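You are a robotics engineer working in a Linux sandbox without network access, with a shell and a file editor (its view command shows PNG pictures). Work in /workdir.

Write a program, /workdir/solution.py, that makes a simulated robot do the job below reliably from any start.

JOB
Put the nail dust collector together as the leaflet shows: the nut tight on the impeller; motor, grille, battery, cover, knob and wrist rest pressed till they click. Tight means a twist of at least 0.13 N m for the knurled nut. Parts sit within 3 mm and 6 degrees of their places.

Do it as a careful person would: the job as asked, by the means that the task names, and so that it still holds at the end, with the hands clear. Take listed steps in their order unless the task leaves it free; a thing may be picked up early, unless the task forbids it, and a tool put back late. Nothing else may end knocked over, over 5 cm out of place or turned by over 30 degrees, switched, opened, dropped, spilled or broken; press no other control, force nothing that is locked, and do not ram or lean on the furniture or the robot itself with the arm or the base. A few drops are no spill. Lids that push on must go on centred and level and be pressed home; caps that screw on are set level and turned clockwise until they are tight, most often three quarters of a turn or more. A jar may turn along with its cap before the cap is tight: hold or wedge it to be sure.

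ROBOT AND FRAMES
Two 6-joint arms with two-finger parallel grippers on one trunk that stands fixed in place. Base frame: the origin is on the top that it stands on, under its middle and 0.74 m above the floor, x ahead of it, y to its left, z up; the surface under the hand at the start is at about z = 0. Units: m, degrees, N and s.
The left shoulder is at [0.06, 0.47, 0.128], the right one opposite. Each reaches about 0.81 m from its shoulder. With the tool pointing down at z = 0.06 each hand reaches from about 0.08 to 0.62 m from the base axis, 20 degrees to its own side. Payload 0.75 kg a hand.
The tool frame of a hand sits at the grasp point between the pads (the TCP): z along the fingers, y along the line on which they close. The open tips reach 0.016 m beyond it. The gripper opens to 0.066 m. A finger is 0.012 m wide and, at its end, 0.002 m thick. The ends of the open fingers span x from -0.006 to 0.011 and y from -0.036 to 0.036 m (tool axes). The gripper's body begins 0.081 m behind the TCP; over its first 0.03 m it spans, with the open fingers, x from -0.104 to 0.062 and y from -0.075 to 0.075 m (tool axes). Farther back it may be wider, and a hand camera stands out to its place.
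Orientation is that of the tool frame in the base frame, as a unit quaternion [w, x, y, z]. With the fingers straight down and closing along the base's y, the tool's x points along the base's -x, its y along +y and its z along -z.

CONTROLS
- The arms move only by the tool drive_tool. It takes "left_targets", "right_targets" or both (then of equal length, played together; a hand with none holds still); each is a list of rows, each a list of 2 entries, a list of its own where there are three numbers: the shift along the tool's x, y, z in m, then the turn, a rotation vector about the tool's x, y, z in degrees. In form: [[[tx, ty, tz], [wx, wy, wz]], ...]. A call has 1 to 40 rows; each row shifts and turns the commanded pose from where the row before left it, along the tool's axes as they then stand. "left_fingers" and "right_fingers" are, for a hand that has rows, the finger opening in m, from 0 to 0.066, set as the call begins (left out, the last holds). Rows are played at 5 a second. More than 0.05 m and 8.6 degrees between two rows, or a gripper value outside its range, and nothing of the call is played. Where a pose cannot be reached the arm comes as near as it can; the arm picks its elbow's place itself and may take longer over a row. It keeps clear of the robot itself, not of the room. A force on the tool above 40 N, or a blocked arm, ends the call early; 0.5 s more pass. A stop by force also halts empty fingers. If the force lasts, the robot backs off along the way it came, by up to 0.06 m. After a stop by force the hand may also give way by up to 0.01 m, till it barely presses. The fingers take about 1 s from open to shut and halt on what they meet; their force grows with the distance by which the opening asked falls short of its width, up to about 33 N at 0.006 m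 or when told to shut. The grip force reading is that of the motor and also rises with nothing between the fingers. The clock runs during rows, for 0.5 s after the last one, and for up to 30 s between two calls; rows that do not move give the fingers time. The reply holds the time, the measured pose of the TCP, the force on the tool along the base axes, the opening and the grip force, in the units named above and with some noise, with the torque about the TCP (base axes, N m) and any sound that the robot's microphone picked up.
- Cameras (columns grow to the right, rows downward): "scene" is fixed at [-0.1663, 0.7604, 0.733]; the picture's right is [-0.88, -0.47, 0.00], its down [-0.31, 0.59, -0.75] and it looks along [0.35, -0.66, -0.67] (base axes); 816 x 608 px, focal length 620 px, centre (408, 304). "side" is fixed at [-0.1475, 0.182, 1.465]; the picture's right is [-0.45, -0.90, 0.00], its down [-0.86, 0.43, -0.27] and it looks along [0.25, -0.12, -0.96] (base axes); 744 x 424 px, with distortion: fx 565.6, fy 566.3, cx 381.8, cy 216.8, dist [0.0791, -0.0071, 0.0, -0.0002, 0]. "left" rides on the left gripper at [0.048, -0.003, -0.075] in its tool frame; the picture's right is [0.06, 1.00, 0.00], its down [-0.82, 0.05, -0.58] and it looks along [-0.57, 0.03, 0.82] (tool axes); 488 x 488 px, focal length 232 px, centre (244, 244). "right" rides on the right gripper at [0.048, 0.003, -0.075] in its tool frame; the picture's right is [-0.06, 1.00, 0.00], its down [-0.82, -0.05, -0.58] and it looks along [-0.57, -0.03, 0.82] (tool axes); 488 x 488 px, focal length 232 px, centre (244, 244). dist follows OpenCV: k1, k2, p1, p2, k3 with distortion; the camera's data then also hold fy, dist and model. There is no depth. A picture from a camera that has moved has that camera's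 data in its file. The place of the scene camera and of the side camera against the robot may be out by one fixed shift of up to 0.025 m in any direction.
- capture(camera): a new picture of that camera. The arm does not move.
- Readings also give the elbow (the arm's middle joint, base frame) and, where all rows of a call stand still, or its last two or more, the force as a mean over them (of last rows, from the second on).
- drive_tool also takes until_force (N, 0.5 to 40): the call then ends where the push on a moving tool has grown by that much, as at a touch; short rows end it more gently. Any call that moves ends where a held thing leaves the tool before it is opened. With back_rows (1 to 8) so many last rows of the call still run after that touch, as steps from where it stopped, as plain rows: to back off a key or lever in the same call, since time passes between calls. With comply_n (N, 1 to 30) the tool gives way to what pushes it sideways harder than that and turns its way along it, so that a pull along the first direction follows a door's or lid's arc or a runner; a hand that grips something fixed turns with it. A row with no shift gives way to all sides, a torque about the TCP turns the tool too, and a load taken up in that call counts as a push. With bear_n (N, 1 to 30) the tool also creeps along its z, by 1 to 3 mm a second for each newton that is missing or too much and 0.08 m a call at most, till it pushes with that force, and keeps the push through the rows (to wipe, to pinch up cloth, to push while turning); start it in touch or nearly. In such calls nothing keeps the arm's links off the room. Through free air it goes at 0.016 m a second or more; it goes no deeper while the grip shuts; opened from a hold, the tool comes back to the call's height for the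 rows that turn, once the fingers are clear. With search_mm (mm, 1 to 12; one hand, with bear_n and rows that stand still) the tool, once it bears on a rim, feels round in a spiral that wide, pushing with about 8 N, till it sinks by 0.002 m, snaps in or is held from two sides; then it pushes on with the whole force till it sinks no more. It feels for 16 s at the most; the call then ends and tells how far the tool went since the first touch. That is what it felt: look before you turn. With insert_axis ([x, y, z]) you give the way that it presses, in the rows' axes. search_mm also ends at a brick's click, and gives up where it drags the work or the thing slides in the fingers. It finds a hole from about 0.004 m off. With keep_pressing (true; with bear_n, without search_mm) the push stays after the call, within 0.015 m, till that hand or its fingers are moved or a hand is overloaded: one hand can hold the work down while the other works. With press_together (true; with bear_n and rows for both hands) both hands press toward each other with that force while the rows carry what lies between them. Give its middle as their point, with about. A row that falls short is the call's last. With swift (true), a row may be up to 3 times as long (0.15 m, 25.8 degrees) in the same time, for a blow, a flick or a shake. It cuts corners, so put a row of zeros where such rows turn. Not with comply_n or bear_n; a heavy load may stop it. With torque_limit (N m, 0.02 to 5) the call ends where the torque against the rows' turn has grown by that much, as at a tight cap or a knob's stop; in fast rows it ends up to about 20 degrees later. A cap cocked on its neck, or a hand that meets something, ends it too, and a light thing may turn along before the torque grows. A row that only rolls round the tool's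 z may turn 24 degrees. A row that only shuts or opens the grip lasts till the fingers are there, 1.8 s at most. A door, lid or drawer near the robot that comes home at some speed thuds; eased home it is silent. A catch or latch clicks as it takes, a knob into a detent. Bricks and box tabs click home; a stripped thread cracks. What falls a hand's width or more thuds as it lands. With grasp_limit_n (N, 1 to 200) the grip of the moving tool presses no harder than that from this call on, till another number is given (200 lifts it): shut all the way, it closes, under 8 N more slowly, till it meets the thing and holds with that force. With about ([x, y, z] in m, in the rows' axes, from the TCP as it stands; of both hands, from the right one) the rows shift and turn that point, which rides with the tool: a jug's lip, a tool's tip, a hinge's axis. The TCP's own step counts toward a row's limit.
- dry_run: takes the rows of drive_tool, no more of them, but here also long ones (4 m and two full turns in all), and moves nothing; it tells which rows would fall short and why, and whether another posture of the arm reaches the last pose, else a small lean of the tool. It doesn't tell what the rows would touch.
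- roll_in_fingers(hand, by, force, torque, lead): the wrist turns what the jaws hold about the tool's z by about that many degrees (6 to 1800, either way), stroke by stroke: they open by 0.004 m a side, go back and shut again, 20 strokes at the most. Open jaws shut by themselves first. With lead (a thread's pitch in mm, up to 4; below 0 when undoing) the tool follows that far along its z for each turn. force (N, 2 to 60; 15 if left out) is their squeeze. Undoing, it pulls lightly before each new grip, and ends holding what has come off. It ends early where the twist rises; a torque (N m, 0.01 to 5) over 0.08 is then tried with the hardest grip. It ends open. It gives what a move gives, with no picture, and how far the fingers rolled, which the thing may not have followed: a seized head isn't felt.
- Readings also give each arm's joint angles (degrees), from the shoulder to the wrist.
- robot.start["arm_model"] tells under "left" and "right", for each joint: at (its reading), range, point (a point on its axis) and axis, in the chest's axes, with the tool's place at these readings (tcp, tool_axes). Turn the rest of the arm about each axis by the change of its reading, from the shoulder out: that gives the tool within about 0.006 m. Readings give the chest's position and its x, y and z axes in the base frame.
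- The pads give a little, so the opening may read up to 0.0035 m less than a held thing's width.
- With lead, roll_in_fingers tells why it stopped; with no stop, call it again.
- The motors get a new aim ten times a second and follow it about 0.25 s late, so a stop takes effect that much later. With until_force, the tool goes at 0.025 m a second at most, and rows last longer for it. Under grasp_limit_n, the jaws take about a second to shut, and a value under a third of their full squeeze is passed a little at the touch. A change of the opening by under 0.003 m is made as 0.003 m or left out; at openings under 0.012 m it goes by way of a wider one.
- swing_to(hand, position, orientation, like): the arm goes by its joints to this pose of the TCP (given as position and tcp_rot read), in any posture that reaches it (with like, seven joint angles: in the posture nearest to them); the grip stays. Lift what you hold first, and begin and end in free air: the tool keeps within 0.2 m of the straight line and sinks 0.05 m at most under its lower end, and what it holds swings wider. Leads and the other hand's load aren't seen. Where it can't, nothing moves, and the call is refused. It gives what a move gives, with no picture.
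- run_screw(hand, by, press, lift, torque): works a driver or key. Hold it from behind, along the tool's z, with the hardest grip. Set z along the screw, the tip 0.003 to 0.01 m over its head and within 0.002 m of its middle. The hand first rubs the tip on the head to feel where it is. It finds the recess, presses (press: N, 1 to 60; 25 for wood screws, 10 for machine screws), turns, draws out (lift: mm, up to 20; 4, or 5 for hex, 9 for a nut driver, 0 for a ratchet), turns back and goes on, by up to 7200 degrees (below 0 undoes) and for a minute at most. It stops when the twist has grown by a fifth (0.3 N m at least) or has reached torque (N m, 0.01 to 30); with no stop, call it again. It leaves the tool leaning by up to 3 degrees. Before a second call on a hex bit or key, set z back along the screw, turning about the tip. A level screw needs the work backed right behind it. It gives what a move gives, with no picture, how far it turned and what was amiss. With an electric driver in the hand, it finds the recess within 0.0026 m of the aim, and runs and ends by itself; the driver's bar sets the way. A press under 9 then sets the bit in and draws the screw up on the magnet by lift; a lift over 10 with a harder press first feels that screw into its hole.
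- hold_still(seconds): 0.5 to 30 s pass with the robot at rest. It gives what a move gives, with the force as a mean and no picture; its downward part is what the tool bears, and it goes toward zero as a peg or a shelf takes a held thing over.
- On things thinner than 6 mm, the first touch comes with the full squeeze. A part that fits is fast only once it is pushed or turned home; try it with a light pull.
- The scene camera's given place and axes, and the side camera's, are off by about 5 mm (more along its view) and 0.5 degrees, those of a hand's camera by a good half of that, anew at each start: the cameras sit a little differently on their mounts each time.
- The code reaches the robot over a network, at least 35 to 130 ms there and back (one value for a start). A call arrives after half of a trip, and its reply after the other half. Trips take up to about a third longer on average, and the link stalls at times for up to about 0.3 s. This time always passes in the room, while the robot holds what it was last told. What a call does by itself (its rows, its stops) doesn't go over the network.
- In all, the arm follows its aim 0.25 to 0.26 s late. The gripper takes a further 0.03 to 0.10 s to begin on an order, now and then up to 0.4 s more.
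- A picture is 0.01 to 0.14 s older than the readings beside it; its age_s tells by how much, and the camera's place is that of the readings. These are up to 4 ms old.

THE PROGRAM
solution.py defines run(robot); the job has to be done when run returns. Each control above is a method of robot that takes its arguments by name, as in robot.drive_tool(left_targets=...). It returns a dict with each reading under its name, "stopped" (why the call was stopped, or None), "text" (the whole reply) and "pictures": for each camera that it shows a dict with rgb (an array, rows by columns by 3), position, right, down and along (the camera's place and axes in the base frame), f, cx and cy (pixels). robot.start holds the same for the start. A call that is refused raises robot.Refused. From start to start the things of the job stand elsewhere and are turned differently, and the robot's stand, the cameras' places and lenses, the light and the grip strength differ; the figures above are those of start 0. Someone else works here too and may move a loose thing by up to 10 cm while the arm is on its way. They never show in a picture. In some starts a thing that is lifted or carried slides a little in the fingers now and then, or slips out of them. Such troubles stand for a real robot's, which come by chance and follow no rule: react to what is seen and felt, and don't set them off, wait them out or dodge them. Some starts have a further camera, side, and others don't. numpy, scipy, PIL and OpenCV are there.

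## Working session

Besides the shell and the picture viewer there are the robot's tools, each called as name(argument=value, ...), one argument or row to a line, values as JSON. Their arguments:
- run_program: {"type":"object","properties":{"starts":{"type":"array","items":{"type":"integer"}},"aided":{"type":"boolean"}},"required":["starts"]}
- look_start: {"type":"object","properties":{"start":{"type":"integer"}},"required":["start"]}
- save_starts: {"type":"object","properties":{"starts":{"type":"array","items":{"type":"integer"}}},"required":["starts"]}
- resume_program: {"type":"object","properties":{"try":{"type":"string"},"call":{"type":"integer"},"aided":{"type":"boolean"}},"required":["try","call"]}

Start 0 reads:
time: 0.0
left_position: [0.345, 0.0715, 0.2289]
left_tcp_rot: [-0.007, 0.004, 1.0, 0.009]
left_ft_force: [-0.2, -0.5, 0.0]
left_wrist_torque: [0.03, 0.02, 0.02]
left_width: 0.066
left_grip_force: 0.0
left_joint angles: [54.4, 30.5, 0.0, 45.6, 0.0, 105.3, 53.9]
left_elbow: [0.1779, 0.3039, 0.356]
right_position: [0.3302, -0.3128, 0.2321]
right_tcp_rot: [-0.009, -0.001, 1.0, -0.005]
right_ft_force: [0.6, -0.4, 0.0]
right_wrist_torque: [0.01, -0.01, 0.0]
right_width: 0.066
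right_grip_force: 0.0
right_joint angles: [30.2, -8.1, 0.0, 98.5, 0.0, 90.8, 30.0]
right_elbow: [0.0739, -0.4621, 0.4331]
chest position: [0.0001, 0.0001, 0.1282]
chest axes: [[1.0, 0.0, 0.0], [0.0, 1.0, 0.0], [0.0, 0.0, 1.0]]
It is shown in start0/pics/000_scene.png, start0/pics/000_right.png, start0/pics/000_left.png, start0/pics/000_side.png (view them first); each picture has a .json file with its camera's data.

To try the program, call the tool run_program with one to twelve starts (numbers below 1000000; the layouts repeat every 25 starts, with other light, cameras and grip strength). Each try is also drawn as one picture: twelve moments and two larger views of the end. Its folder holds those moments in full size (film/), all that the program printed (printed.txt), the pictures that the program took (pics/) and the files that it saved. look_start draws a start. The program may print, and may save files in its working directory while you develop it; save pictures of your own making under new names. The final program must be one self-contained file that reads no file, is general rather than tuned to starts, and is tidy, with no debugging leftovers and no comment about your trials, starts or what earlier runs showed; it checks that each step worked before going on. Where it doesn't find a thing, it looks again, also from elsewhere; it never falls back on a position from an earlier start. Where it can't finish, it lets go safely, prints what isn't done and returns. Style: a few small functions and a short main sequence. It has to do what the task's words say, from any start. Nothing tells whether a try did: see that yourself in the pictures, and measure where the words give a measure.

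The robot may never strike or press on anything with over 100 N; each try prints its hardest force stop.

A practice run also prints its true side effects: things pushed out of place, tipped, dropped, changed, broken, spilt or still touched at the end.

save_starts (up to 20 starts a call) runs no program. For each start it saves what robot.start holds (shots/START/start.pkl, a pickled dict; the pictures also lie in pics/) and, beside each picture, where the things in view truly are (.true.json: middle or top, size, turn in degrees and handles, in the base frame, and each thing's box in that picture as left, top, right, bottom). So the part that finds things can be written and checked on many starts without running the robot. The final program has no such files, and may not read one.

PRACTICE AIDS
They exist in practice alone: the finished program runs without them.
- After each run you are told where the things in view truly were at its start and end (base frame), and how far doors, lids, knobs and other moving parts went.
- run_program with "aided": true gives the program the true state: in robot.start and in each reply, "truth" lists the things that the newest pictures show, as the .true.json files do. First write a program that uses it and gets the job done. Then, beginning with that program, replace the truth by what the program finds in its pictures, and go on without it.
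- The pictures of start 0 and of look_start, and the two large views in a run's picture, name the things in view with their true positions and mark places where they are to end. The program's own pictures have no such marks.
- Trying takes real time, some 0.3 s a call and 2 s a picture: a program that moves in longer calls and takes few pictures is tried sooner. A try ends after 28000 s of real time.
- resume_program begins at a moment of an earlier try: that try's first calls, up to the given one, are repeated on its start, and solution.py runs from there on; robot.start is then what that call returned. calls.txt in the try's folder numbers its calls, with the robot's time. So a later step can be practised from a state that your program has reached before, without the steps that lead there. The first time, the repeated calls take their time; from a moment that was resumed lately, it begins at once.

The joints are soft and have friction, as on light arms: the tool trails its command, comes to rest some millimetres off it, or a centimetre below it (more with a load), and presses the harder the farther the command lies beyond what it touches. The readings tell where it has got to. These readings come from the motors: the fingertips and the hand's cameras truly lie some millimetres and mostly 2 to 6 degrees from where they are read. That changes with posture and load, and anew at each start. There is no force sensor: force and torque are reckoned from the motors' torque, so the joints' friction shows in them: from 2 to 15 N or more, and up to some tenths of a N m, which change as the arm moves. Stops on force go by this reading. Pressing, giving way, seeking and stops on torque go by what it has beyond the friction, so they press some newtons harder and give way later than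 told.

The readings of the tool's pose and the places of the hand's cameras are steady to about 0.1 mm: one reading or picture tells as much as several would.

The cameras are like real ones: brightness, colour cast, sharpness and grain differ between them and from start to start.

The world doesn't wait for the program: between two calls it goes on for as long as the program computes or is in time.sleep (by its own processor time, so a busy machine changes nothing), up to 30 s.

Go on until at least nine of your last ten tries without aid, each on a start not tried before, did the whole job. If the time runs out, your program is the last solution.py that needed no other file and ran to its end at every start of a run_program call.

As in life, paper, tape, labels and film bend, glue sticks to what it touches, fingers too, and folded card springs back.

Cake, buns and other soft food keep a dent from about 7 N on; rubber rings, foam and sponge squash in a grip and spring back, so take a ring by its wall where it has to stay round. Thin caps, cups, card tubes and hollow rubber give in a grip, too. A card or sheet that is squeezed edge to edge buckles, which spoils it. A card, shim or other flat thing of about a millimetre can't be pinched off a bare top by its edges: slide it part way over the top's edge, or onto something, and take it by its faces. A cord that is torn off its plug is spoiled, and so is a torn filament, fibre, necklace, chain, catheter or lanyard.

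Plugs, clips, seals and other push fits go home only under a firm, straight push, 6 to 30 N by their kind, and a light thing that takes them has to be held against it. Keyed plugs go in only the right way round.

```bash
cd /workdir; ls -laR . | head -50; cat start0/pics/*.json; nproc; free -g; python3 -V
```

```text
.:
total 16
drwxr-xr-x  4 agent agent 4096 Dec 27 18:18 .
drwxr-xr-x 22 root  root  4096 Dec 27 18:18 ..
drwxr-xr-x  2 agent agent 4096 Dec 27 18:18 pics
drwxr-xr-x  3 agent agent 4096 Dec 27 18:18 start0

./pics:
total 8
drwxr-xr-x 2 agent agent 4096 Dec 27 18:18 .
drwxr-xr-x 4 agent agent 4096 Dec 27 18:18 ..

./start0:
total 12
drwxr-xr-x 3 agent agent 4096 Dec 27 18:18 .
drwxr-xr-x 4 agent agent 4096 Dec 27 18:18 ..
drwxr-xr-x 2 agent agent 4096 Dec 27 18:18 pics

./start0/pics:
total 1672
drwxr-xr-x 2 agent agent   4096 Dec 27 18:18 .
drwxr-xr-x 3 agent agent   4096 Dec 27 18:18 ..
-rw-r--r-- 1 agent agent    197 Jan  1  1970 000_left.json
-rw-r--r-- 1 agent agent 257022 Jan  1  1970 000_left.png
-rw-r--r-- 1 agent agent    198 Jan  1  1970 000_right.json
-rw-r--r-- 1 agent agent 294896 Jan  1  1970 000_right.png
-rw-r--r-- 1 agent agent    197 Jan  1  1970 000_scene.json
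-rw-r--r-- 1 agent agent 648650 Jan  1  1970 000_scene.png
-rw-r--r-- 1 agent agent    272 Jan  1  1970 000_side.json
-rw-r--r-- 1 agent agent 481022 Jan  1  1970 000_side.png
{"position": [0.2984, 0.0664, 0.3052], "right": [-0.0515, 0.9984, 0.0215], "down": [0.8245, 0.0304, 0.565], "along": [0.5634, 0.0469, -0.8248], "f": 232.3, "cx": 244.0, "cy": 244.0, "age_s": 0.035}{"position": [0.2833, -0.31, 0.309], "right": [0.0568, 0.9984, -0.0093], "down": [0.8262, -0.0418, 0.5618], "along": [0.5605, -0.0395, -0.8272], "f": 232.3, "cx": 244.0, "cy": 244.0, "age_s": 0.043}{"position": [-0.1663, 0.7604, 0.733], "right": [-0.8848, -0.4659, 0.0], "down": [-0.3098, 0.5884, -0.7469], "along": [0.348, -0.6608, -0.665], "f": 620.3, "cx": 408.0, "cy": 304.0, "age_s": 0.042}{"position": [-0.1475, 0.182, 1.465], "right": [-0.4452, -0.8955, 0.0], "down": [-0.861, 0.428, -0.2746], "along": [0.2459, -0.1222, -0.9616], "f": 565.6, "cx": 381.8, "cy": 216.8, "fy": 566.3, "dist": [0.0791, -0.0071, 0.0, -0.0002, 0], "model": "radial", "age_s": 0.041}2
               total        used        free      shared  buff/cache   available
Mem:               3           0           3           0           0           3
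Swap:              0           0           0
Python 3.13.15
```

View /workdir/start0/pics/000_scene.png

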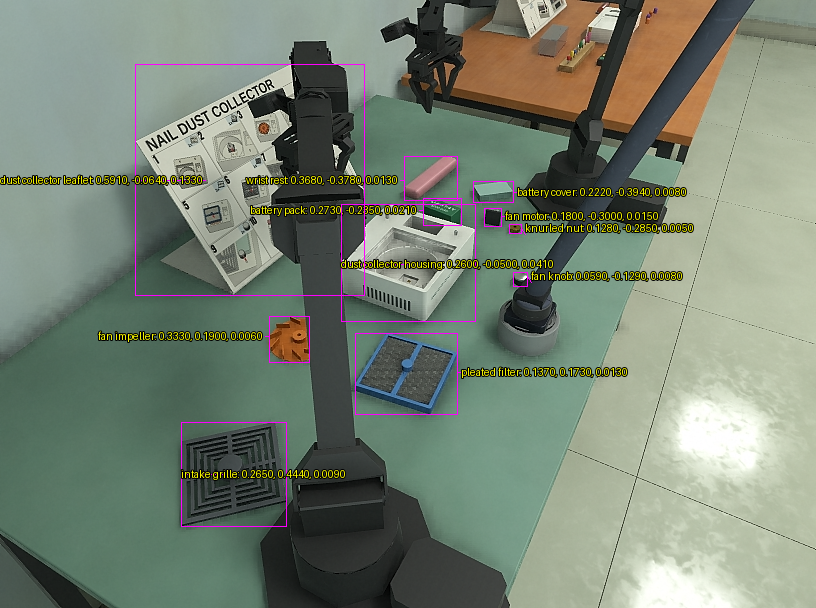

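View /workdir/start0/pics/000_side.png

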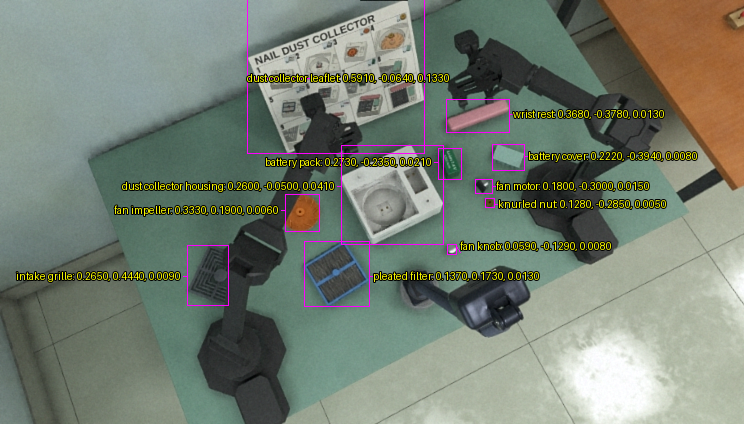

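View /workdir/start0/pics/000_left.png

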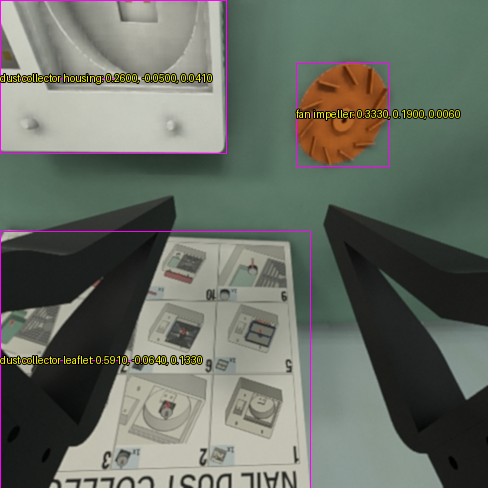

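View /workdir/start0/pics/000_right.png

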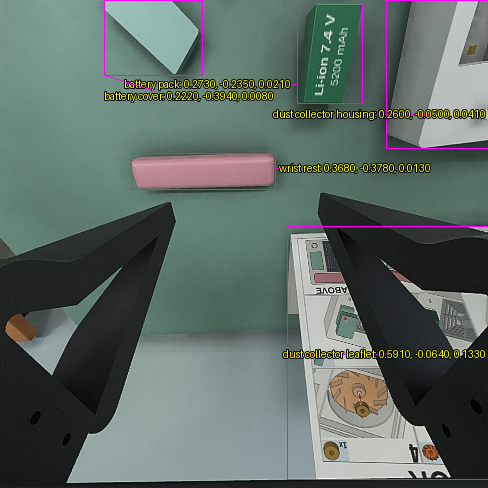

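save_starts(
  starts=[0,1,2,3,4,5,6,7,8,9,10,11,12,13,14,15,16,17,18,19],
)

```text
shots/0: start.pkl, pics/000_scene.true.json, pics/000_right.true.json, pics/000_left.true.json, pics/000_side.true.json
shots/1: start.pkl, pics/000_scene.true.json, pics/000_right.true.json, pics/000_left.true.json, pics/000_side.true.json
shots/2: start.pkl, pics/000_scene.true.json, pics/000_right.true.json, pics/000_left.true.json, pics/000_side.true.json
shots/3: start.pkl, pics/000_scene.true.json, pics/000_right.true.json, pics/000_left.true.json, pics/000_side.true.json
shots/4: start.pkl, pics/000_scene.true.json, pics/000_right.true.json, pics/000_left.true.json, pics/000_side.true.json
shots/5: start.pkl, pics/000_scene.true.json, pics/000_right.true.json, pics/000_left.true.json, pics/000_side.true.json
shots/6: start.pkl, pics/000_scene.true.json, pics/000_right.true.json, pics/000_left.true.json, pics/000_side.true.json
shots/7: start.pkl, pics/000_scene.true.json, pics/000_right.true.json, pics/000_left.true.json, pics/000_side.true.json
shots/8: start.pkl, pics/000_scene.true.json, pics/000_right.true.json, pics/000_left.true.json, pics/000_side.true.json
shots/9: start.pkl, pics/000_scene.true.json, pics/000_right.true.json, pics/000_left.true.json, pics/000_side.true.json
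shots/10: start.pkl, pics/000_scene.true.json, pics/000_right.true.json, pics/000_left.true.json, pics/000_side.true.json
shots/11: start.pkl, pics/000_scene.true.json, pics/000_right.true.json, pics/000_left.true.json, pics/000_side.true.json
shots/12: start.pkl, pics/000_scene.true.json, pics/000_right.true.json, pics/000_left.true.json, pics/000_side.true.json
shots/13: start.pkl, pics/000_scene.true.json, pics/000_right.true.json, pics/000_left.true.json, pics/000_side.true.json
shots/14: start.pkl, pics/000_scene.true.json, pics/000_right.true.json, pics/000_left.true.json, pics/000_side.true.json
shots/15: start.pkl, pics/000_scene.true.json, pics/000_right.true.json, pics/000_left.true.json, pics/000_side.true.json
shots/16: start.pkl, pics/000_scene.true.json, pics/000_right.true.json, pics/000_left.true.json, pics/000_side.true.json
shots/17: start.pkl, pics/000_scene.true.json, pics/000_right.true.json, pics/000_left.true.json, pics/000_side.true.json
shots/18: start.pkl, pics/000_scene.true.json, pics/000_right.true.json, pics/000_left.true.json, pics/000_side.true.json
shots/19: start.pkl, pics/000_scene.true.json, pics/000_right.true.json, pics/000_left.true.json, pics/000_side.true.json
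```

```bash
cd /workdir; ls shots shots/0 shots/0/pics; cat shots/0/pics/000_scene.true.json; python3 -c "
import pickle
s=pickle.load(open('shots/0/start.pkl','rb'))
for k,v in s.items():
    if k=='pictures':
        for c,p in v.items(): print(c,{a:(b if a!='rgb' else b.shape) for a,b in p.items()})
    else: print(k,repr(v))
"; pip list 2>/dev/null
```

```text
shots:
0
1
10
11
12
13
14
15
16
17
18
19
2
3
4
5
6
7
8
9

shots/0:
pics
start.pkl

shots/0/pics:
000_left.json
000_left.png
000_left.true.json
000_right.json
000_right.png
000_right.true.json
000_scene.json
000_scene.png
000_scene.true.json
000_side.json
000_side.png
000_side.true.json
{"time_s": 0.0, "things": [{"name": "fan impeller", "centre": [0.333, 0.19, 0.006], "size": [0.104, 0.104, 0.012], "yaw": -176.0, "tilt": 0, "foot_top_z": [0.0, 0.012], "box": [269, 316, 309, 362]}, {"name": "pleated filter", "centre": [0.137, 0.173, 0.013], "size": [0.125, 0.125, 0.026], "yaw": -84.0, "tilt": 0, "foot_top_z": [0.0, 0.026], "box": [355, 333, 457, 414]}, {"name": "fan motor", "centre": [0.18, -0.3, 0.015], "size": [0.032, 0.032, 0.04], "yaw": -82.0, "tilt": 95, "foot_top_z": [-0.003, 0.032], "box": [484, 208, 501, 226]}, {"name": "knurled nut", "centre": [0.128, -0.285, 0.005], "size": [0.024, 0.024, 0.009], "yaw": -142.0, "tilt": 0, "foot_top_z": [0.0, 0.009], "box": [509, 224, 521, 233]}, {"name": "intake grille", "centre": [0.265, 0.444, 0.009], "size": [0.133, 0.133, 0.017], "yaw": 43.0, "tilt": 0, "foot_top_z": [0.0, 0.017], "box": [181, 422, 286, 526]}, {"name": "battery pack", "centre": [0.273, -0.235, 0.021], "size": [0.038, 0.07, 0.042], "yaw": 82.0, "tilt": 0, "foot_top_z": [0.0, 0.042], "box": [423, 198, 461, 225]}, {"name": "battery cover", "centre": [0.222, -0.394, 0.008], "size": [0.045, 0.077, 0.016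], "yaw": -48.0, "tilt": 0, "foot_top_z": [0.0, 0.016], "box": [473, 181, 513, 202]}, {"name": "fan knob", "centre": [0.059, -0.129, 0.008], "size": [0.024, 0.024, 0.016], "yaw": 172.0, "tilt": 0, "foot_top_z": [0.0, 0.016], "box": [513, 272, 527, 286]}, {"name": "wrist rest", "centre": [0.368, -0.378, 0.013], "size": [0.18, 0.038, 0.026], "yaw": -95.0, "tilt": 0, "foot_top_z": [0.0, 0.026], "box": [404, 156, 457, 200]}, {"name": "dust collector housing", "centre": [0.26, -0.05, 0.041], "size": [0.21, 0.19, 0.081], "yaw": -90.0, "tilt": 0, "foot_top_z": [0.0, 0.081], "box": [341, 204, 475, 321]}, {"name": "dust collector leaflet", "centre": [0.591, -0.064, 0.133], "size": [0.42, 0.193, 0.265], "yaw": -93.0, "tilt": 0, "foot_top_z": [0.0, 0.265], "box": [135, 64, 364, 295]}]}stopped None
text 'time: 0.0\nleft_position: [0.345, 0.0715, 0.2289]\nleft_tcp_rot: [-0.007, 0.004, 1.0, 0.009]\nleft_ft_force: [-0.2, -0.5, 0.0]\nleft_wrist_torque: [0.03, 0.02, 0.02]\nleft_width: 0.066\nleft_grip_force: 0.0\nleft_joint angles: [54.4, 30.5, 0.0, 45.6, 0.0, 105.3, 53.9]\nleft_elbow: [0.1779, 0.3039, 0.356]\nright_position: [0.3302, -0.3128, 0.2321]\nright_tcp_rot: [-0.009, -0.001, 1.0, -0.005]\nright_ft_force: [0.6, -0.4, 0.0]\nright_wrist_torque: [0.01, -0.01, 0.0]\nright_width: 0.066\nright_grip_force: 0.0\nright_joint angles: [30.2, -8.1, 0.0, 98.5, 0.0, 90.8, 30.0]\nright_elbow: [0.0739, -0.4621, 0.4331]\nchest position: [0.0001, 0.0001, 0.1282]\nchest axes: [[1.0, 0.0, 0.0], [0.0, 1.0, 0.0], [0.0, 0.0, 1.0]]'
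time 0.0
left_position [0.345, 0.0715, 0.2289]
left_tcp_rot [-0.007, 0.004, 1.0, 0.009]
left_ft_force [-0.2, -0.5, 0.0]
left_wrist_torque [0.03, 0.02, 0.02]
left_width 0.066
left_grip_force 0.0
left_joint angles [54.4, 30.5, 0.0, 45.6, 0.0, 105.3, 53.9]
left_elbow [0.1779, 0.3039, 0.356]
right_position [0.3302, -0.3128, 0.2321]
right_tcp_rot [-0.009, -0.001, 1.0, -0.005]
right_ft_force [0.6, -0.4, 0.0]
right_wrist_torque [0.01, -0.01, 0.0]
right_width 0.066
right_grip_force 0.0
right_joint angles [30.2, -8.1, 0.0, 98.5, 0.0, 90.8, 30.0]
right_elbow [0.0739, -0.4621, 0.4331]
chest position [0.0001, 0.0001, 0.1282]
chest axes [[1.0, 0.0, 0.0], [0.0, 1.0, 0.0], [0.0, 0.0, 1.0]]
scene {'position': array([-0.1663,  0.7604,  0.733 ]), 'right': array([-0.8848, -0.4659,  0.    ]), 'down': array([-0.3098,  0.5884, -0.7469]), 'along': array([ 0.348 , -0.6608, -0.665 ]), 'f': 620.3, 'cx': 408.0, 'cy': 304.0, 'age_s': 0.042, 'rgb': (608, 816, 3)}
right {'position': array([ 0.2833, -0.31  ,  0.309 ]), 'right': array([ 0.0568,  0.9984, -0.0093]), 'down': array([ 0.8262, -0.0418,  0.5618]), 'along': array([ 0.5605, -0.0395, -0.8272]), 'f': 232.3, 'cx': 244.0, 'cy': 244.0, 'age_s': 0.043, 'rgb': (488, 488, 3)}
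left {'position': array([0.2984, 0.0664, 0.3052]), 'right': array([-0.0515,  0.9984,  0.0215]), 'down': array([0.8245, 0.0304, 0.565 ]), 'along': array([ 0.5634,  0.0469, -0.8248]), 'f': 232.3, 'cx': 244.0, 'cy': 244.0, 'age_s': 0.035, 'rgb': (488, 488, 3)}
side {'position': array([-0.1475,  0.182 ,  1.465 ]), 'right': array([-0.4452, -0.8955,  0.    ]), 'down': array([-0.861 ,  0.428 , -0.2746]), 'along': array([ 0.2459, -0.1222, -0.9616]), 'f': 565.6, 'cx': 381.8, 'cy': 216.8, 'fy': 566.3, 'dist': array([ 0.0791, -0.0071,  0.    , -0.0002,  0.    ]), 'model': 'radial', 'age_s': 0.041, 'rgb': (424, 744, 3)}
arm_model {'left': {'at': [54.44, 30.49, 0.0, 45.56, 0.0, 105.33, 53.87], 'range': [[-175.0, 175.0], [-104.0, 70.0], [0.0, 0.0], [2.0, 178.0], [-175.0, 175.0], [-105.0, 126.0], [-175.0, 175.0]], 'point': [[0.06, 0.47, -0.048], [0.06, 0.47, 0.0], [0.06, 0.47, 0.0], [0.1784, 0.3044, 0.2283], [0.2912, 0.1465, 0.2765], [0.3477, 0.0675, 0.3006], [0.3462, 0.0696, 0.1959]], 'axis': [[0.0, 0.0, -1.0], [0.8135, 0.5815, 0.0], [0.0, 0.0, 0.0], [0.8135, 0.5815, 0.0], [-0.5644, 0.7895, -0.241], [0.8135, 0.5815, 0.0001], [0.014, -0.0197, 0.9997]], 'slides': [False, False, False, False, False, False, False], 'tcp': [0.345, 0.0715, 0.1009], 'tool_axes': [[-0.9999, 0.0091, 0.0134], [0.0094, 0.9998, 0.0195], [-0.0132, 0.0197, -0.9997]]}, 'right': {'at': [30.18, -8.13, 0.0, 98.46, 0.0, 90.82, 30.02], 'range': [[-175.0, 175.0], [-104.0, 70.0], [0.0, 0.0], [2.0, 178.0], [-175.0, 175.0], [-105.0, 126.0], [-175.0, 175.0]], 'point': [[0.06, -0.47, -0.048], [0.06, -0.47, 0.0], [0.06, -0.47, 0.0], [0.0743, -0.4617, 0.3054], [0.2472, -0.3612, 0.3043], [0.3336, -0.3109, 0.3037], [0.3318, -0.3119, 0.199]], 'axis': [[0.0, 0.0, 1.0], [-0.5027, 0.8644, 0.0], [0.0, 0.0, 0.0], [-0.5027, 0.8644, 0.0],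 [0.8644, 0.5027, -0.0058], [-0.5027, 0.8644, 0.0001], [-0.0174, -0.01, -0.9998]], 'slides': [False, False, False, False, False, False, False], 'tcp': [0.3302, -0.3129, 0.104], 'tool_axes': [[-0.9999, -0.0018, 0.0166], [-0.002, 0.9999, -0.01], [-0.0166, -0.01, -0.9998]]}}
```

save_starts(
  starts=[20,21,22,23,24],
)

```text
shots/20: start.pkl, pics/000_scene.true.json, pics/000_right.true.json, pics/000_left.true.json, pics/000_side.true.json
shots/21: start.pkl, pics/000_scene.true.json, pics/000_right.true.json, pics/000_left.true.json, pics/000_side.true.json
shots/22: start.pkl, pics/000_scene.true.json, pics/000_right.true.json, pics/000_left.true.json, pics/000_side.true.json
shots/23: start.pkl, pics/000_scene.true.json, pics/000_right.true.json, pics/000_left.true.json, pics/000_side.true.json
shots/24: start.pkl, pics/000_scene.true.json, pics/000_right.true.json, pics/000_left.true.json, pics/000_side.true.json
```

```bash
cd /workdir; mkdir -p dev; cat > dev/lay.py <<'E'
import json,glob,pickle,numpy as np
for s in range(25):
    T={}
    for f in glob.glob(f'shots/{s}/pics/*.true.json'):
        for t in json.load(open(f))['things']: T[t['name']]=t
    st=pickle.load(open(f'shots/{s}/start.pkl','rb'))
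    print('---',s,list(st['pictures']),'L',st['left_position'],'R',st['right_position'],'sh',st['arm_model']['left']['point'][1],st['chest position'], 'scene',st['pictures']['scene']['position'], st['pictures']['scene']['f'], st['pictures']['left']['f'])
    print('  '+'; '.join(f"{n.split()[-1]} {t['centre'][0]:.3f},{t['centre'][1]:.3f} y{t['yaw']:.0f}"+(f" t{t['tilt']}" if t['tilt'] else '') for n,t in sorted(T.items())))
    if s<6: print('  ',[t['size'] for n,t in sorted(T.items())])
E
python3 dev/lay.py; python3 -c "import cv2,scipy,numpy;print(cv2.__version__,scipy.__version__,numpy.__version__)"; python3 -c "import matplotlib"; python3 -c "import mujoco"; which gcc g++ cc
```

```text
--- 0 ['scene', 'right', 'left', 'side'] L [0.345, 0.0715, 0.2289] R [0.3302, -0.3128, 0.2321] sh [0.06, 0.47, 0.0] [0.0001, 0.0001, 0.1282] scene [-0.1663  0.7604  0.733 ] 620.3 232.3
  cover 0.222,-0.394 y-48; pack 0.273,-0.235 y82; housing 0.260,-0.050 y-90; leaflet 0.591,-0.064 y-93; impeller 0.333,0.190 y-176; knob 0.059,-0.129 y172; motor 0.180,-0.300 y-82 t95; grille 0.265,0.444 y43; nut 0.128,-0.285 y-142; filter 0.137,0.173 y-84; rest 0.368,-0.378 y-95
   [[0.045, 0.077, 0.016], [0.038, 0.07, 0.042], [0.21, 0.19, 0.081], [0.42, 0.193, 0.265], [0.104, 0.104, 0.012], [0.024, 0.024, 0.016], [0.032, 0.032, 0.04], [0.133, 0.133, 0.017], [0.024, 0.024, 0.009], [0.125, 0.125, 0.026], [0.18, 0.038, 0.026]]
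--- 1 ['scene', 'right', 'left', 'side'] L [0.3423, 0.0857, 0.2296] R [0.3601, -0.21, 0.231] sh [0.06, 0.47, 0.0] [-0.0, -0.0001, 0.128] scene [0.0659 0.9469 1.1106] 835.2 232.3
  cover 0.299,-0.226 y-80; pack 0.083,-0.184 y95; housing 0.260,-0.050 y-90; leaflet 0.592,0.015 y-96; impeller 0.399,0.176 y173; knob 0.116,-0.352 y61; motor 0.167,-0.239 y165 t95; grille 0.355,0.364 y-15; nut 0.444,0.002 y162; filter 0.229,0.186 y11; rest 0.448,-0.341 y53
   [[0.045, 0.077, 0.016], [0.038, 0.07, 0.042], [0.21, 0.19, 0.081], [0.42, 0.193, 0.265], [0.104, 0.104, 0.012], [0.024, 0.024, 0.016], [0.032, 0.032, 0.04], [0.133, 0.133, 0.017], [0.024, 0.024, 0.009], [0.125, 0.125, 0.026], [0.18, 0.038, 0.026]]
--- 2 ['scene', 'right', 'left', 'side'] L [0.3353, 0.1101, 0.2639] R [0.3137, -0.16, 0.231] sh [0.06, 0.47, 0.0] [0.0001, -0.0, 0.1281] scene [-0.1999  0.6591  0.7053] 728.4 232.3
  cover 0.231,-0.219 y-165; pack 0.140,-0.171 y84; housing 0.260,0.000 y-90; leaflet 0.600,-0.008 y-91; impeller 0.388,0.235 y-97; knob 0.225,-0.363 y-46; motor 0.406,-0.141 y-76 t95; grille 0.400,0.428 y-160; nut 0.271,-0.410 y12; filter 0.208,0.275 y161; rest 0.454,-0.285 y-5
   [[0.045, 0.077, 0.016], [0.038, 0.07, 0.042], [0.21, 0.19, 0.081], [0.42, 0.193, 0.265], [0.104, 0.104, 0.012], [0.024, 0.024, 0.016], [0.032, 0.032, 0.04], [0.133, 0.133, 0.017], [0.024, 0.024, 0.009], [0.125, 0.125, 0.026], [0.18, 0.038, 0.026]]
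--- 3 ['scene', 'right', 'left', 'side'] L [0.3615, 0.2096, 0.2309] R [0.3474, -0.0515, 0.2292] sh [0.06, 0.47, 0.0] [-0.0001, -0.0001, 0.128] scene [-0.5467 -0.5129  0.9365] 835.2 232.3
  cover 0.317,-0.239 y-41; pack 0.085,-0.034 y-8; housing 0.310,0.100 y-90; leaflet 0.654,0.056 y-93; impeller 0.334,0.300 y-1; knob 0.101,-0.223 y29; motor 0.141,-0.112 y22 t95; grille 0.337,0.495 y74; nut 0.464,0.025 y128; filter 0.085,0.206 y-88; rest 0.421,-0.107 y167
   [[0.045, 0.077, 0.016], [0.038, 0.07, 0.042], [0.21, 0.19, 0.081], [0.42, 0.193, 0.265], [0.104, 0.104, 0.012], [0.024, 0.024, 0.016], [0.032, 0.032, 0.04], [0.133, 0.133, 0.017], [0.024, 0.024, 0.009], [0.125, 0.125, 0.026], [0.18, 0.038, 0.026]]
--- 4 ['scene', 'right', 'left', 'side'] L [0.2749, 0.0897, 0.2825] R [0.3218, -0.1446, 0.2312] sh [0.06, 0.47, 0.0] [-0.0, 0.0001, 0.1282] scene [-0.3529  0.7536  1.1721] 835.2 232.3
  cover 0.187,-0.216 y5; pack 0.006,-0.273 y-72; housing 0.160,0.050 y-90; leaflet 0.496,0.127 y-94; impeller 0.226,0.255 y-94; knob -0.094,-0.042 y54; motor 0.093,-0.333 y89 t95; grille 0.256,0.433 y25; nut 0.082,-0.102 y161; filter -0.036,0.271 y-37; rest 0.375,-0.237 y-173
   [[0.045, 0.077, 0.016], [0.038, 0.07, 0.042], [0.21, 0.19, 0.081], [0.42, 0.193, 0.265], [0.104, 0.104, 0.012], [0.024, 0.024, 0.016], [0.032, 0.032, 0.04], [0.133, 0.133, 0.017], [0.024, 0.024, 0.009], [0.125, 0.125, 0.026], [0.18, 0.038, 0.026]]
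--- 5 ['scene', 'right', 'left', 'side'] L [0.333, 0.1171, 0.2295] R [0.3278, -0.128, 0.2306] sh [0.06, 0.47, 0.0] [-0.0, -0.0001, 0.1279] scene [-0.183  -0.9724  1.4772] 835.2 232.3
  cover 0.353,-0.200 y178; pack 0.485,0.014 y-12; housing 0.310,0.000 y-90; leaflet 0.658,0.057 y-89; impeller 0.368,0.201 y155; knob 0.492,-0.151 y7; motor 0.202,-0.275 y168 t95; grille 0.286,0.436 y98; nut 0.408,-0.278 y-69; filter 0.076,0.159 y-49; rest 0.493,-0.275 y108
   [[0.045, 0.077, 0.016], [0.038, 0.07, 0.042], [0.21, 0.19, 0.081], [0.42, 0.193, 0.265], [0.104, 0.104, 0.012], [0.024, 0.024, 0.016], [0.032, 0.032, 0.04], [0.133, 0.133, 0.017], [0.024, 0.024, 0.009], [0.125, 0.125, 0.026], [0.18, 0.038, 0.026]]
--- 6 ['scene', 'right', 'left', 'side'] L [0.3181, 0.1542, 0.2305] R [0.3289, -0.1256, 0.2577] sh [0.06, 0.47, 0.0] [-0.0, 0.0002, 0.1279] scene [-0.4727 -1.0423  1.3496] 835.2 232.3
  cover 0.475,-0.049 y105; pack 0.319,-0.205 y65; housing 0.310,0.000 y-90; leaflet 0.653,0.043 y-93; impeller 0.421,0.205 y-107; knob 0.068,-0.218 y142; motor 0.153,-0.117 y-127 t95; grille 0.284,0.394 y85; nut 0.272,-0.385 y41; filter 0.191,0.205 y-92; rest 0.443,-0.352 y-109
--- 7 ['scene', 'right', 'left', 'side'] L [0.3448, 0.0715, 0.2291] R [0.339, -0.244, 0.2314] sh [0.06, 0.47, 0.0] [0.0, 0.0, 0.1281] scene [-0.015  -0.6616  0.9101] 662.4 232.3
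  cover 0.061,-0.258 y87; pack 0.308,-0.515 y174; housing 0.310,-0.100 y-90; leaflet 0.627,-0.163 y-93; impeller 0.446,0.090 y-85; knob 0.137,-0.324 y179; motor 0.467,-0.178 y-38 t95; grille 0.302,0.328 y73; nut 0.442,-0.439 y48; filter 0.140,0.102 y96; rest 0.310,-0.337 y17
--- 8 ['scene', 'right', 'left', 'side'] L [0.3442, 0.2378, 0.2313] R [0.2769, -0.0773, 0.2644] sh [0.06, 0.47, 0.0] [0.0001, -0.0001, 0.1278] scene [ 0.5015 -0.6169  0.8478] 594.7 232.3
  cover 0.298,-0.212 y-118; pack 0.244,-0.435 y41; housing 0.260,0.000 y-90; leaflet 0.600,-0.012 y-88; impeller 0.402,0.208 y-158; knob 0.159,-0.258 y-8; motor 0.095,-0.093 y6 t95; grille 0.427,0.428 y19; nut 0.026,-0.121 y49; filter 0.216,0.310 y16; rest 0.431,-0.117 y-102
--- 9 ['scene', 'right', 'left', 'side'] L [0.3594, 0.2127, 0.2305] R [0.3255, -0.1353, 0.269] sh [0.06, 0.47, 0.0] [0.0, 0.0, 0.1281] scene [-0.1899  0.9138  1.1163] 835.2 232.3
  cover 0.350,-0.172 y-107; pack 0.221,-0.329 y48; housing 0.310,0.000 y-90; leaflet 0.645,0.095 y-89; impeller 0.332,0.257 y-119; knob 0.015,-0.139 y-116; motor 0.474,-0.093 y-123 t95; grille 0.285,0.500 y-148; nut 0.228,-0.159 y-44; filter 0.110,0.169 y-168; rest 0.391,-0.320 y-99
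--- 10 ['scene', 'right', 'left', 'side'] L [0.3491, 0.0483, 0.2295] R [0.3114, -0.2799, 0.337] sh [0.06, 0.47, 0.0] [-0.0001, -0.0001, 0.128] scene [-0.4769 -1.2753  1.1904] 835.2 232.3
  cover 0.260,-0.463 y-122; pack 0.360,-0.404 y-54; housing 0.310,-0.100 y-90; leaflet 0.638,-0.085 y-90; impeller 0.355,0.171 y178; knob 0.461,-0.093 y60; motor 0.073,-0.164 y-52 t95; grille 0.285,0.315 y-88; nut 0.558,-0.380 y134; filter 0.136,0.132 y65; rest 0.449,-0.343 y-80
--- 11 ['scene', 'right', 'left', 'side'] L [0.3416, 0.0889, 0.2295] R [0.396, -0.3009, 0.2307] sh [0.06, 0.47, 0.0] [0.0, -0.0001, 0.128] scene [-0.2609 -0.4891  0.7873] 688.0 232.3
  cover 0.168,-0.353 y-144; pack 0.076,-0.223 y72; housing 0.210,0.000 y-90; leaflet 0.554,0.028 y-90; impeller 0.337,0.238 y49; knob 0.403,-0.060 y-163; motor 0.320,-0.366 y26 t95; grille 0.322,0.434 y-67; nut 0.147,-0.276 y122; filter 0.085,0.253 y135; rest 0.290,-0.226 y102
--- 12 ['scene', 'right', 'left', 'side'] L [0.3186, 0.1525, 0.2304] R [0.3163, -0.1556, 0.2305] sh [0.06, 0.47, 0.0] [0.0, -0.0, 0.128] scene [ 0.6152 -1.1728  1.248 ] 835.2 232.3
  cover 0.409,-0.312 y-147; pack 0.421,-0.212 y122; housing 0.310,0.000 y-90; leaflet 0.620,0.023 y-91; impeller 0.429,0.233 y-92; knob 0.173,-0.367 y62; motor 0.495,-0.284 y162 t95; grille 0.284,0.447 y18; nut 0.210,-0.311 y161; filter 0.265,0.263 y159; rest 0.123,-0.172 y-99
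--- 13 ['scene', 'right', 'left', 'side'] L [0.3248, 0.1382, 0.2303] R [0.3211, -0.145, 0.2312] sh [0.06, 0.47, 0.0] [-0.0, -0.0001, 0.1283] scene [-0.0505  0.5747  0.9137] 694.4 232.3
  cover 0.022,-0.248 y43; pack 0.219,-0.347 y-141; housing 0.210,0.000 y-90; leaflet 0.519,0.015 y-90; impeller 0.340,0.206 y-79; knob 0.331,-0.208 y44; motor 0.307,-0.325 y52 t95; grille 0.375,0.382 y106; nut 0.104,-0.164 y178; filter 0.178,0.249 y17; rest 0.361,-0.066 y88
--- 14 ['scene', 'right', 'left', 'side'] L [0.3699, 0.3797, 0.2797] R [0.3493, -0.0377, 0.2285] sh [0.06, 0.47, 0.0] [-0.0, -0.0001, 0.128] scene [-0.3963  0.8244  1.1789] 835.2 232.3
  cover 0.296,-0.295 y-139; pack 0.478,0.131 y143; housing 0.310,0.100 y-90; leaflet 0.643,0.117 y-92; impeller 0.409,0.337 y15; knob 0.299,-0.075 y-44; motor 0.085,0.052 y161 t95; grille 0.359,0.581 y-48; nut 0.230,-0.106 y149; filter 0.092,0.223 y166; rest 0.434,-0.162 y-89
--- 15 ['scene', 'right', 'left', 'side'] L [0.2874, 0.0155, 0.2288] R [0.3294, -0.3548, 0.2595] sh [0.06, 0.47, 0.0] [0.0002, 0.0003, 0.1281] scene [0.1129 1.0256 0.8869] 835.2 232.3
  cover 0.427,-0.323 y-43; pack 0.187,-0.348 y41; housing 0.310,-0.100 y-90; leaflet 0.627,-0.142 y-90; impeller 0.439,0.107 y-115; knob 0.338,-0.304 y-1; motor 0.058,-0.169 y153 t95; grille 0.459,0.307 y-170; nut 0.463,-0.112 y-174; filter 0.157,0.141 y105; rest 0.257,-0.471 y-20
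--- 16 ['scene', 'right', 'left', 'side'] L [0.3983, 0.306, 0.2307] R [0.3493, -0.0424, 0.2317] sh [0.06, 0.47, 0.0] [-0.0003, 0.0002, 0.1282] scene [ 0.6563 -0.3701  0.8265] 614.0 232.3
  cover 0.287,-0.168 y-150; pack 0.354,-0.280 y-73; housing 0.310,0.050 y-90; leaflet 0.623,0.050 y-86; impeller 0.385,0.309 y-94; knob 0.389,-0.145 y106; motor 0.123,0.014 y179 t95; grille 0.380,0.501 y62; nut 0.187,-0.086 y118; filter 0.207,0.285 y95; rest 0.473,-0.096 y87
--- 17 ['scene', 'right', 'left', 'side'] L [0.2841, 0.0504, 0.2749] R [0.2767, -0.2208, 0.3105] sh [0.06, 0.47, 0.0] [0.0001, 0.0, 0.1279] scene [ 0.6616 -0.639   0.7587] 571.1 232.3
  cover 0.161,-0.347 y65; pack 0.560,-0.350 y1; housing 0.310,-0.100 y-90; leaflet 0.647,-0.047 y-91; impeller 0.418,0.146 y8; knob 0.262,-0.465 y34; motor 0.476,-0.102 y160 t95; grille 0.253,0.295 y4; nut 0.215,-0.447 y-9; filter 0.196,0.122 y111; rest 0.346,-0.310 y-149
--- 18 ['scene', 'right', 'left', 'side'] L [0.3368, 0.1058, 0.2297] R [0.2936, -0.1974, 0.2849] sh [0.06, 0.47, 0.0] [0.0, 0.0, 0.1281] scene [-0.1921  0.5443  0.816 ] 688.9 232.3
  cover 0.213,-0.429 y149; pack 0.191,-0.253 y174; housing 0.260,-0.050 y-90; leaflet 0.591,-0.140 y-85; impeller 0.430,0.177 y-82; knob 0.108,-0.116 y-56; motor 0.412,-0.127 y-129 t95; grille 0.343,0.360 y-115; nut -0.025,-0.246 y165; filter 0.154,0.177 y160; rest 0.387,-0.295 y-119
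--- 19 ['scene', 'right', 'left', 'side'] L [0.349, 0.0483, 0.2286] R [0.3366, -0.314, 0.3037] sh [0.06, 0.47, 0.0] [-0.0001, -0.0, 0.1282] scene [ 0.6071 -0.8257  0.6852] 585.4 232.3
  cover 0.218,-0.416 y-79; pack 0.419,-0.304 y128; housing 0.310,-0.100 y-90; leaflet 0.625,-0.015 y-92; impeller 0.369,0.170 y-64; knob 0.304,-0.256 y12; motor 0.299,-0.373 y107 t95; grille 0.469,0.390 y-53; nut 0.099,-0.334 y25; filter 0.196,0.170 y134; rest 0.458,-0.439 y147
--- 20 ['scene', 'right', 'left', 'side'] L [0.3421, 0.0865, 0.2294] R [0.3129, -0.1623, 0.2307] sh [0.06, 0.47, 0.0] [0.0001, -0.0, 0.1281] scene [ 0.5827 -0.4546  0.8988] 609.1 232.3
  cover 0.419,-0.161 y90; pack 0.421,-0.011 y-127; housing 0.260,-0.050 y-90; leaflet 0.583,-0.027 y-89; impeller 0.320,0.168 y-63; knob 0.019,-0.316 y-28; motor 0.526,-0.290 y137 t95; grille 0.500,0.353 y76; nut 0.096,-0.349 y90; filter 0.116,0.245 y8; rest 0.284,-0.319 y-81
--- 21 ['scene', 'right', 'left', 'side'] L [0.3164, 0.1575, 0.278] R [0.3408, -0.0851, 0.2294] sh [0.06, 0.47, 0.0] [-0.0001, 0.0, 0.128] scene [-0.3709 -0.8293  0.8012] 835.2 232.3
  cover 0.219,-0.225 y52; pack 0.171,-0.117 y-104; housing 0.260,0.050 y-90; leaflet 0.602,0.011 y-88; impeller 0.378,0.271 y-147; knob 0.091,-0.070 y-56; motor 0.261,-0.110 y177 t95; grille 0.292,0.463 y-122; nut 0.078,-0.304 y93; filter 0.024,0.162 y-50; rest 0.384,-0.222 y-93
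--- 22 ['scene', 'right', 'left', 'side'] L [0.3427, 0.0831, 0.2295] R [0.3035, -0.1815, 0.2959] sh [0.06, 0.47, 0.0] [0.0001, -0.0, 0.128] scene [-0.2885  0.8522  1.1083] 835.2 232.3
  cover 0.242,-0.206 y-65; pack 0.503,-0.186 y-118; housing 0.310,0.000 y-90; leaflet 0.661,0.033 y-89; impeller 0.475,0.231 y-108; knob 0.326,-0.148 y-38; motor 0.096,-0.216 y48 t95; grille 0.263,0.453 y-24; nut 0.394,-0.190 y148; filter 0.193,0.212 y69; rest 0.298,-0.370 y110
--- 23 ['scene', 'right', 'left', 'side'] L [0.3096, 0.2821, 0.3259] R [0.2845, -0.0388, 0.2581] sh [0.06, 0.47, 0.0] [0.0001, -0.0001, 0.1279] scene [-0.4298 -0.5181  1.0616] 835.2 232.3
  cover 0.121,-0.211 y66; pack 0.373,0.187 y22; housing 0.210,0.100 y-90; leaflet 0.563,0.132 y-89; impeller 0.357,0.303 y-93; knob 0.272,-0.038 y144; motor 0.271,-0.156 y102 t95; grille 0.283,0.492 y-108; nut -0.082,0.042 y-68; filter 0.008,0.193 y-56; rest 0.384,-0.058 y-115
--- 24 ['scene', 'right', 'left', 'side'] L [0.3383, 0.0983, 0.2295] R [0.3158, -0.1557, 0.2308] sh [0.06, 0.47, 0.0] [0.0001, -0.0001, 0.1279] scene [ 0.6637 -1.244   1.1411] 835.2 232.3
  cover 0.031,-0.249 y155; pack 0.378,-0.182 y89; housing 0.310,0.000 y-90; leaflet 0.646,-0.031 y-88; impeller 0.448,0.179 y-87; knob 0.244,-0.199 y-82; motor 0.469,-0.140 y126 t95; grille 0.328,0.401 y-77; nut 0.296,-0.187 y-150; filter 0.237,0.237 y-94; rest 0.388,-0.290 y5
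4.12.0 1.16.1 2.3.5Traceback (most recent call last):
  File "<string>", line 1, in <module>
    import matplotlib
ModuleNotFoundError: No module named 'matplotlib'
which: no gcc in (/usr/local/sbin:/usr/local/bin:/usr/sbin:/usr/bin:/sbin:/bin)
which: no g++ in (/usr/local/sbin:/usr/local/bin:/usr/sbin:/usr/bin:/sbin:/bin)
which: no cc in (/usr/local/sbin:/usr/local/bin:/usr/sbin:/usr/bin:/sbin:/bin)
```

```bash
cd /workdir; cat > dev/mont.py <<'E'
import sys,cv2,numpy as np
def mont(files,cols,out,w=None,labels=None):
    ims=[cv2.imread(f) if isinstance(f,str) else f for f in files]
    if w: ims=[cv2.resize(i,(w,int(i.shape[0]*w/i.shape[1])),interpolation=cv2.INTER_AREA if w<i.shape[1] else cv2.INTER_CUBIC) for i in ims]
    H=max(i.shape[0] for i in ims);W=max(i.shape[1] for i in ims)
    rows=(len(ims)+cols-1)//cols
    M=np.zeros((rows*H,cols*W,3),np.uint8)
    for k,i in enumerate(ims):
        r,c=divmod(k,cols); M[r*H:r*H+i.shape[0],c*W:c*W+i.shape[1]]=i
        lab=labels[k] if labels else (files[k].split('/')[-1][:-4] if isinstance(files[k],str) else '')
        cv2.putText(M,str(lab),(c*W+3,r*H+14),0,0.45,(0,255,255),1,cv2.LINE_AA)
    cv2.imwrite(out,M)
if __name__=='__main__':
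    mont(sys.argv[4:],int(sys.argv[2]),sys.argv[1],int(sys.argv[3]) or None)
E
python3 dev/mont.py dev/m.png 2 0 shots/{2,7,11,16}/pics/000_scene.png; python3 dev/mont.py dev/m2.png 2 0 shots/{1,5,10,19}/pics/000_scene.png
```

```text
(no output)
```

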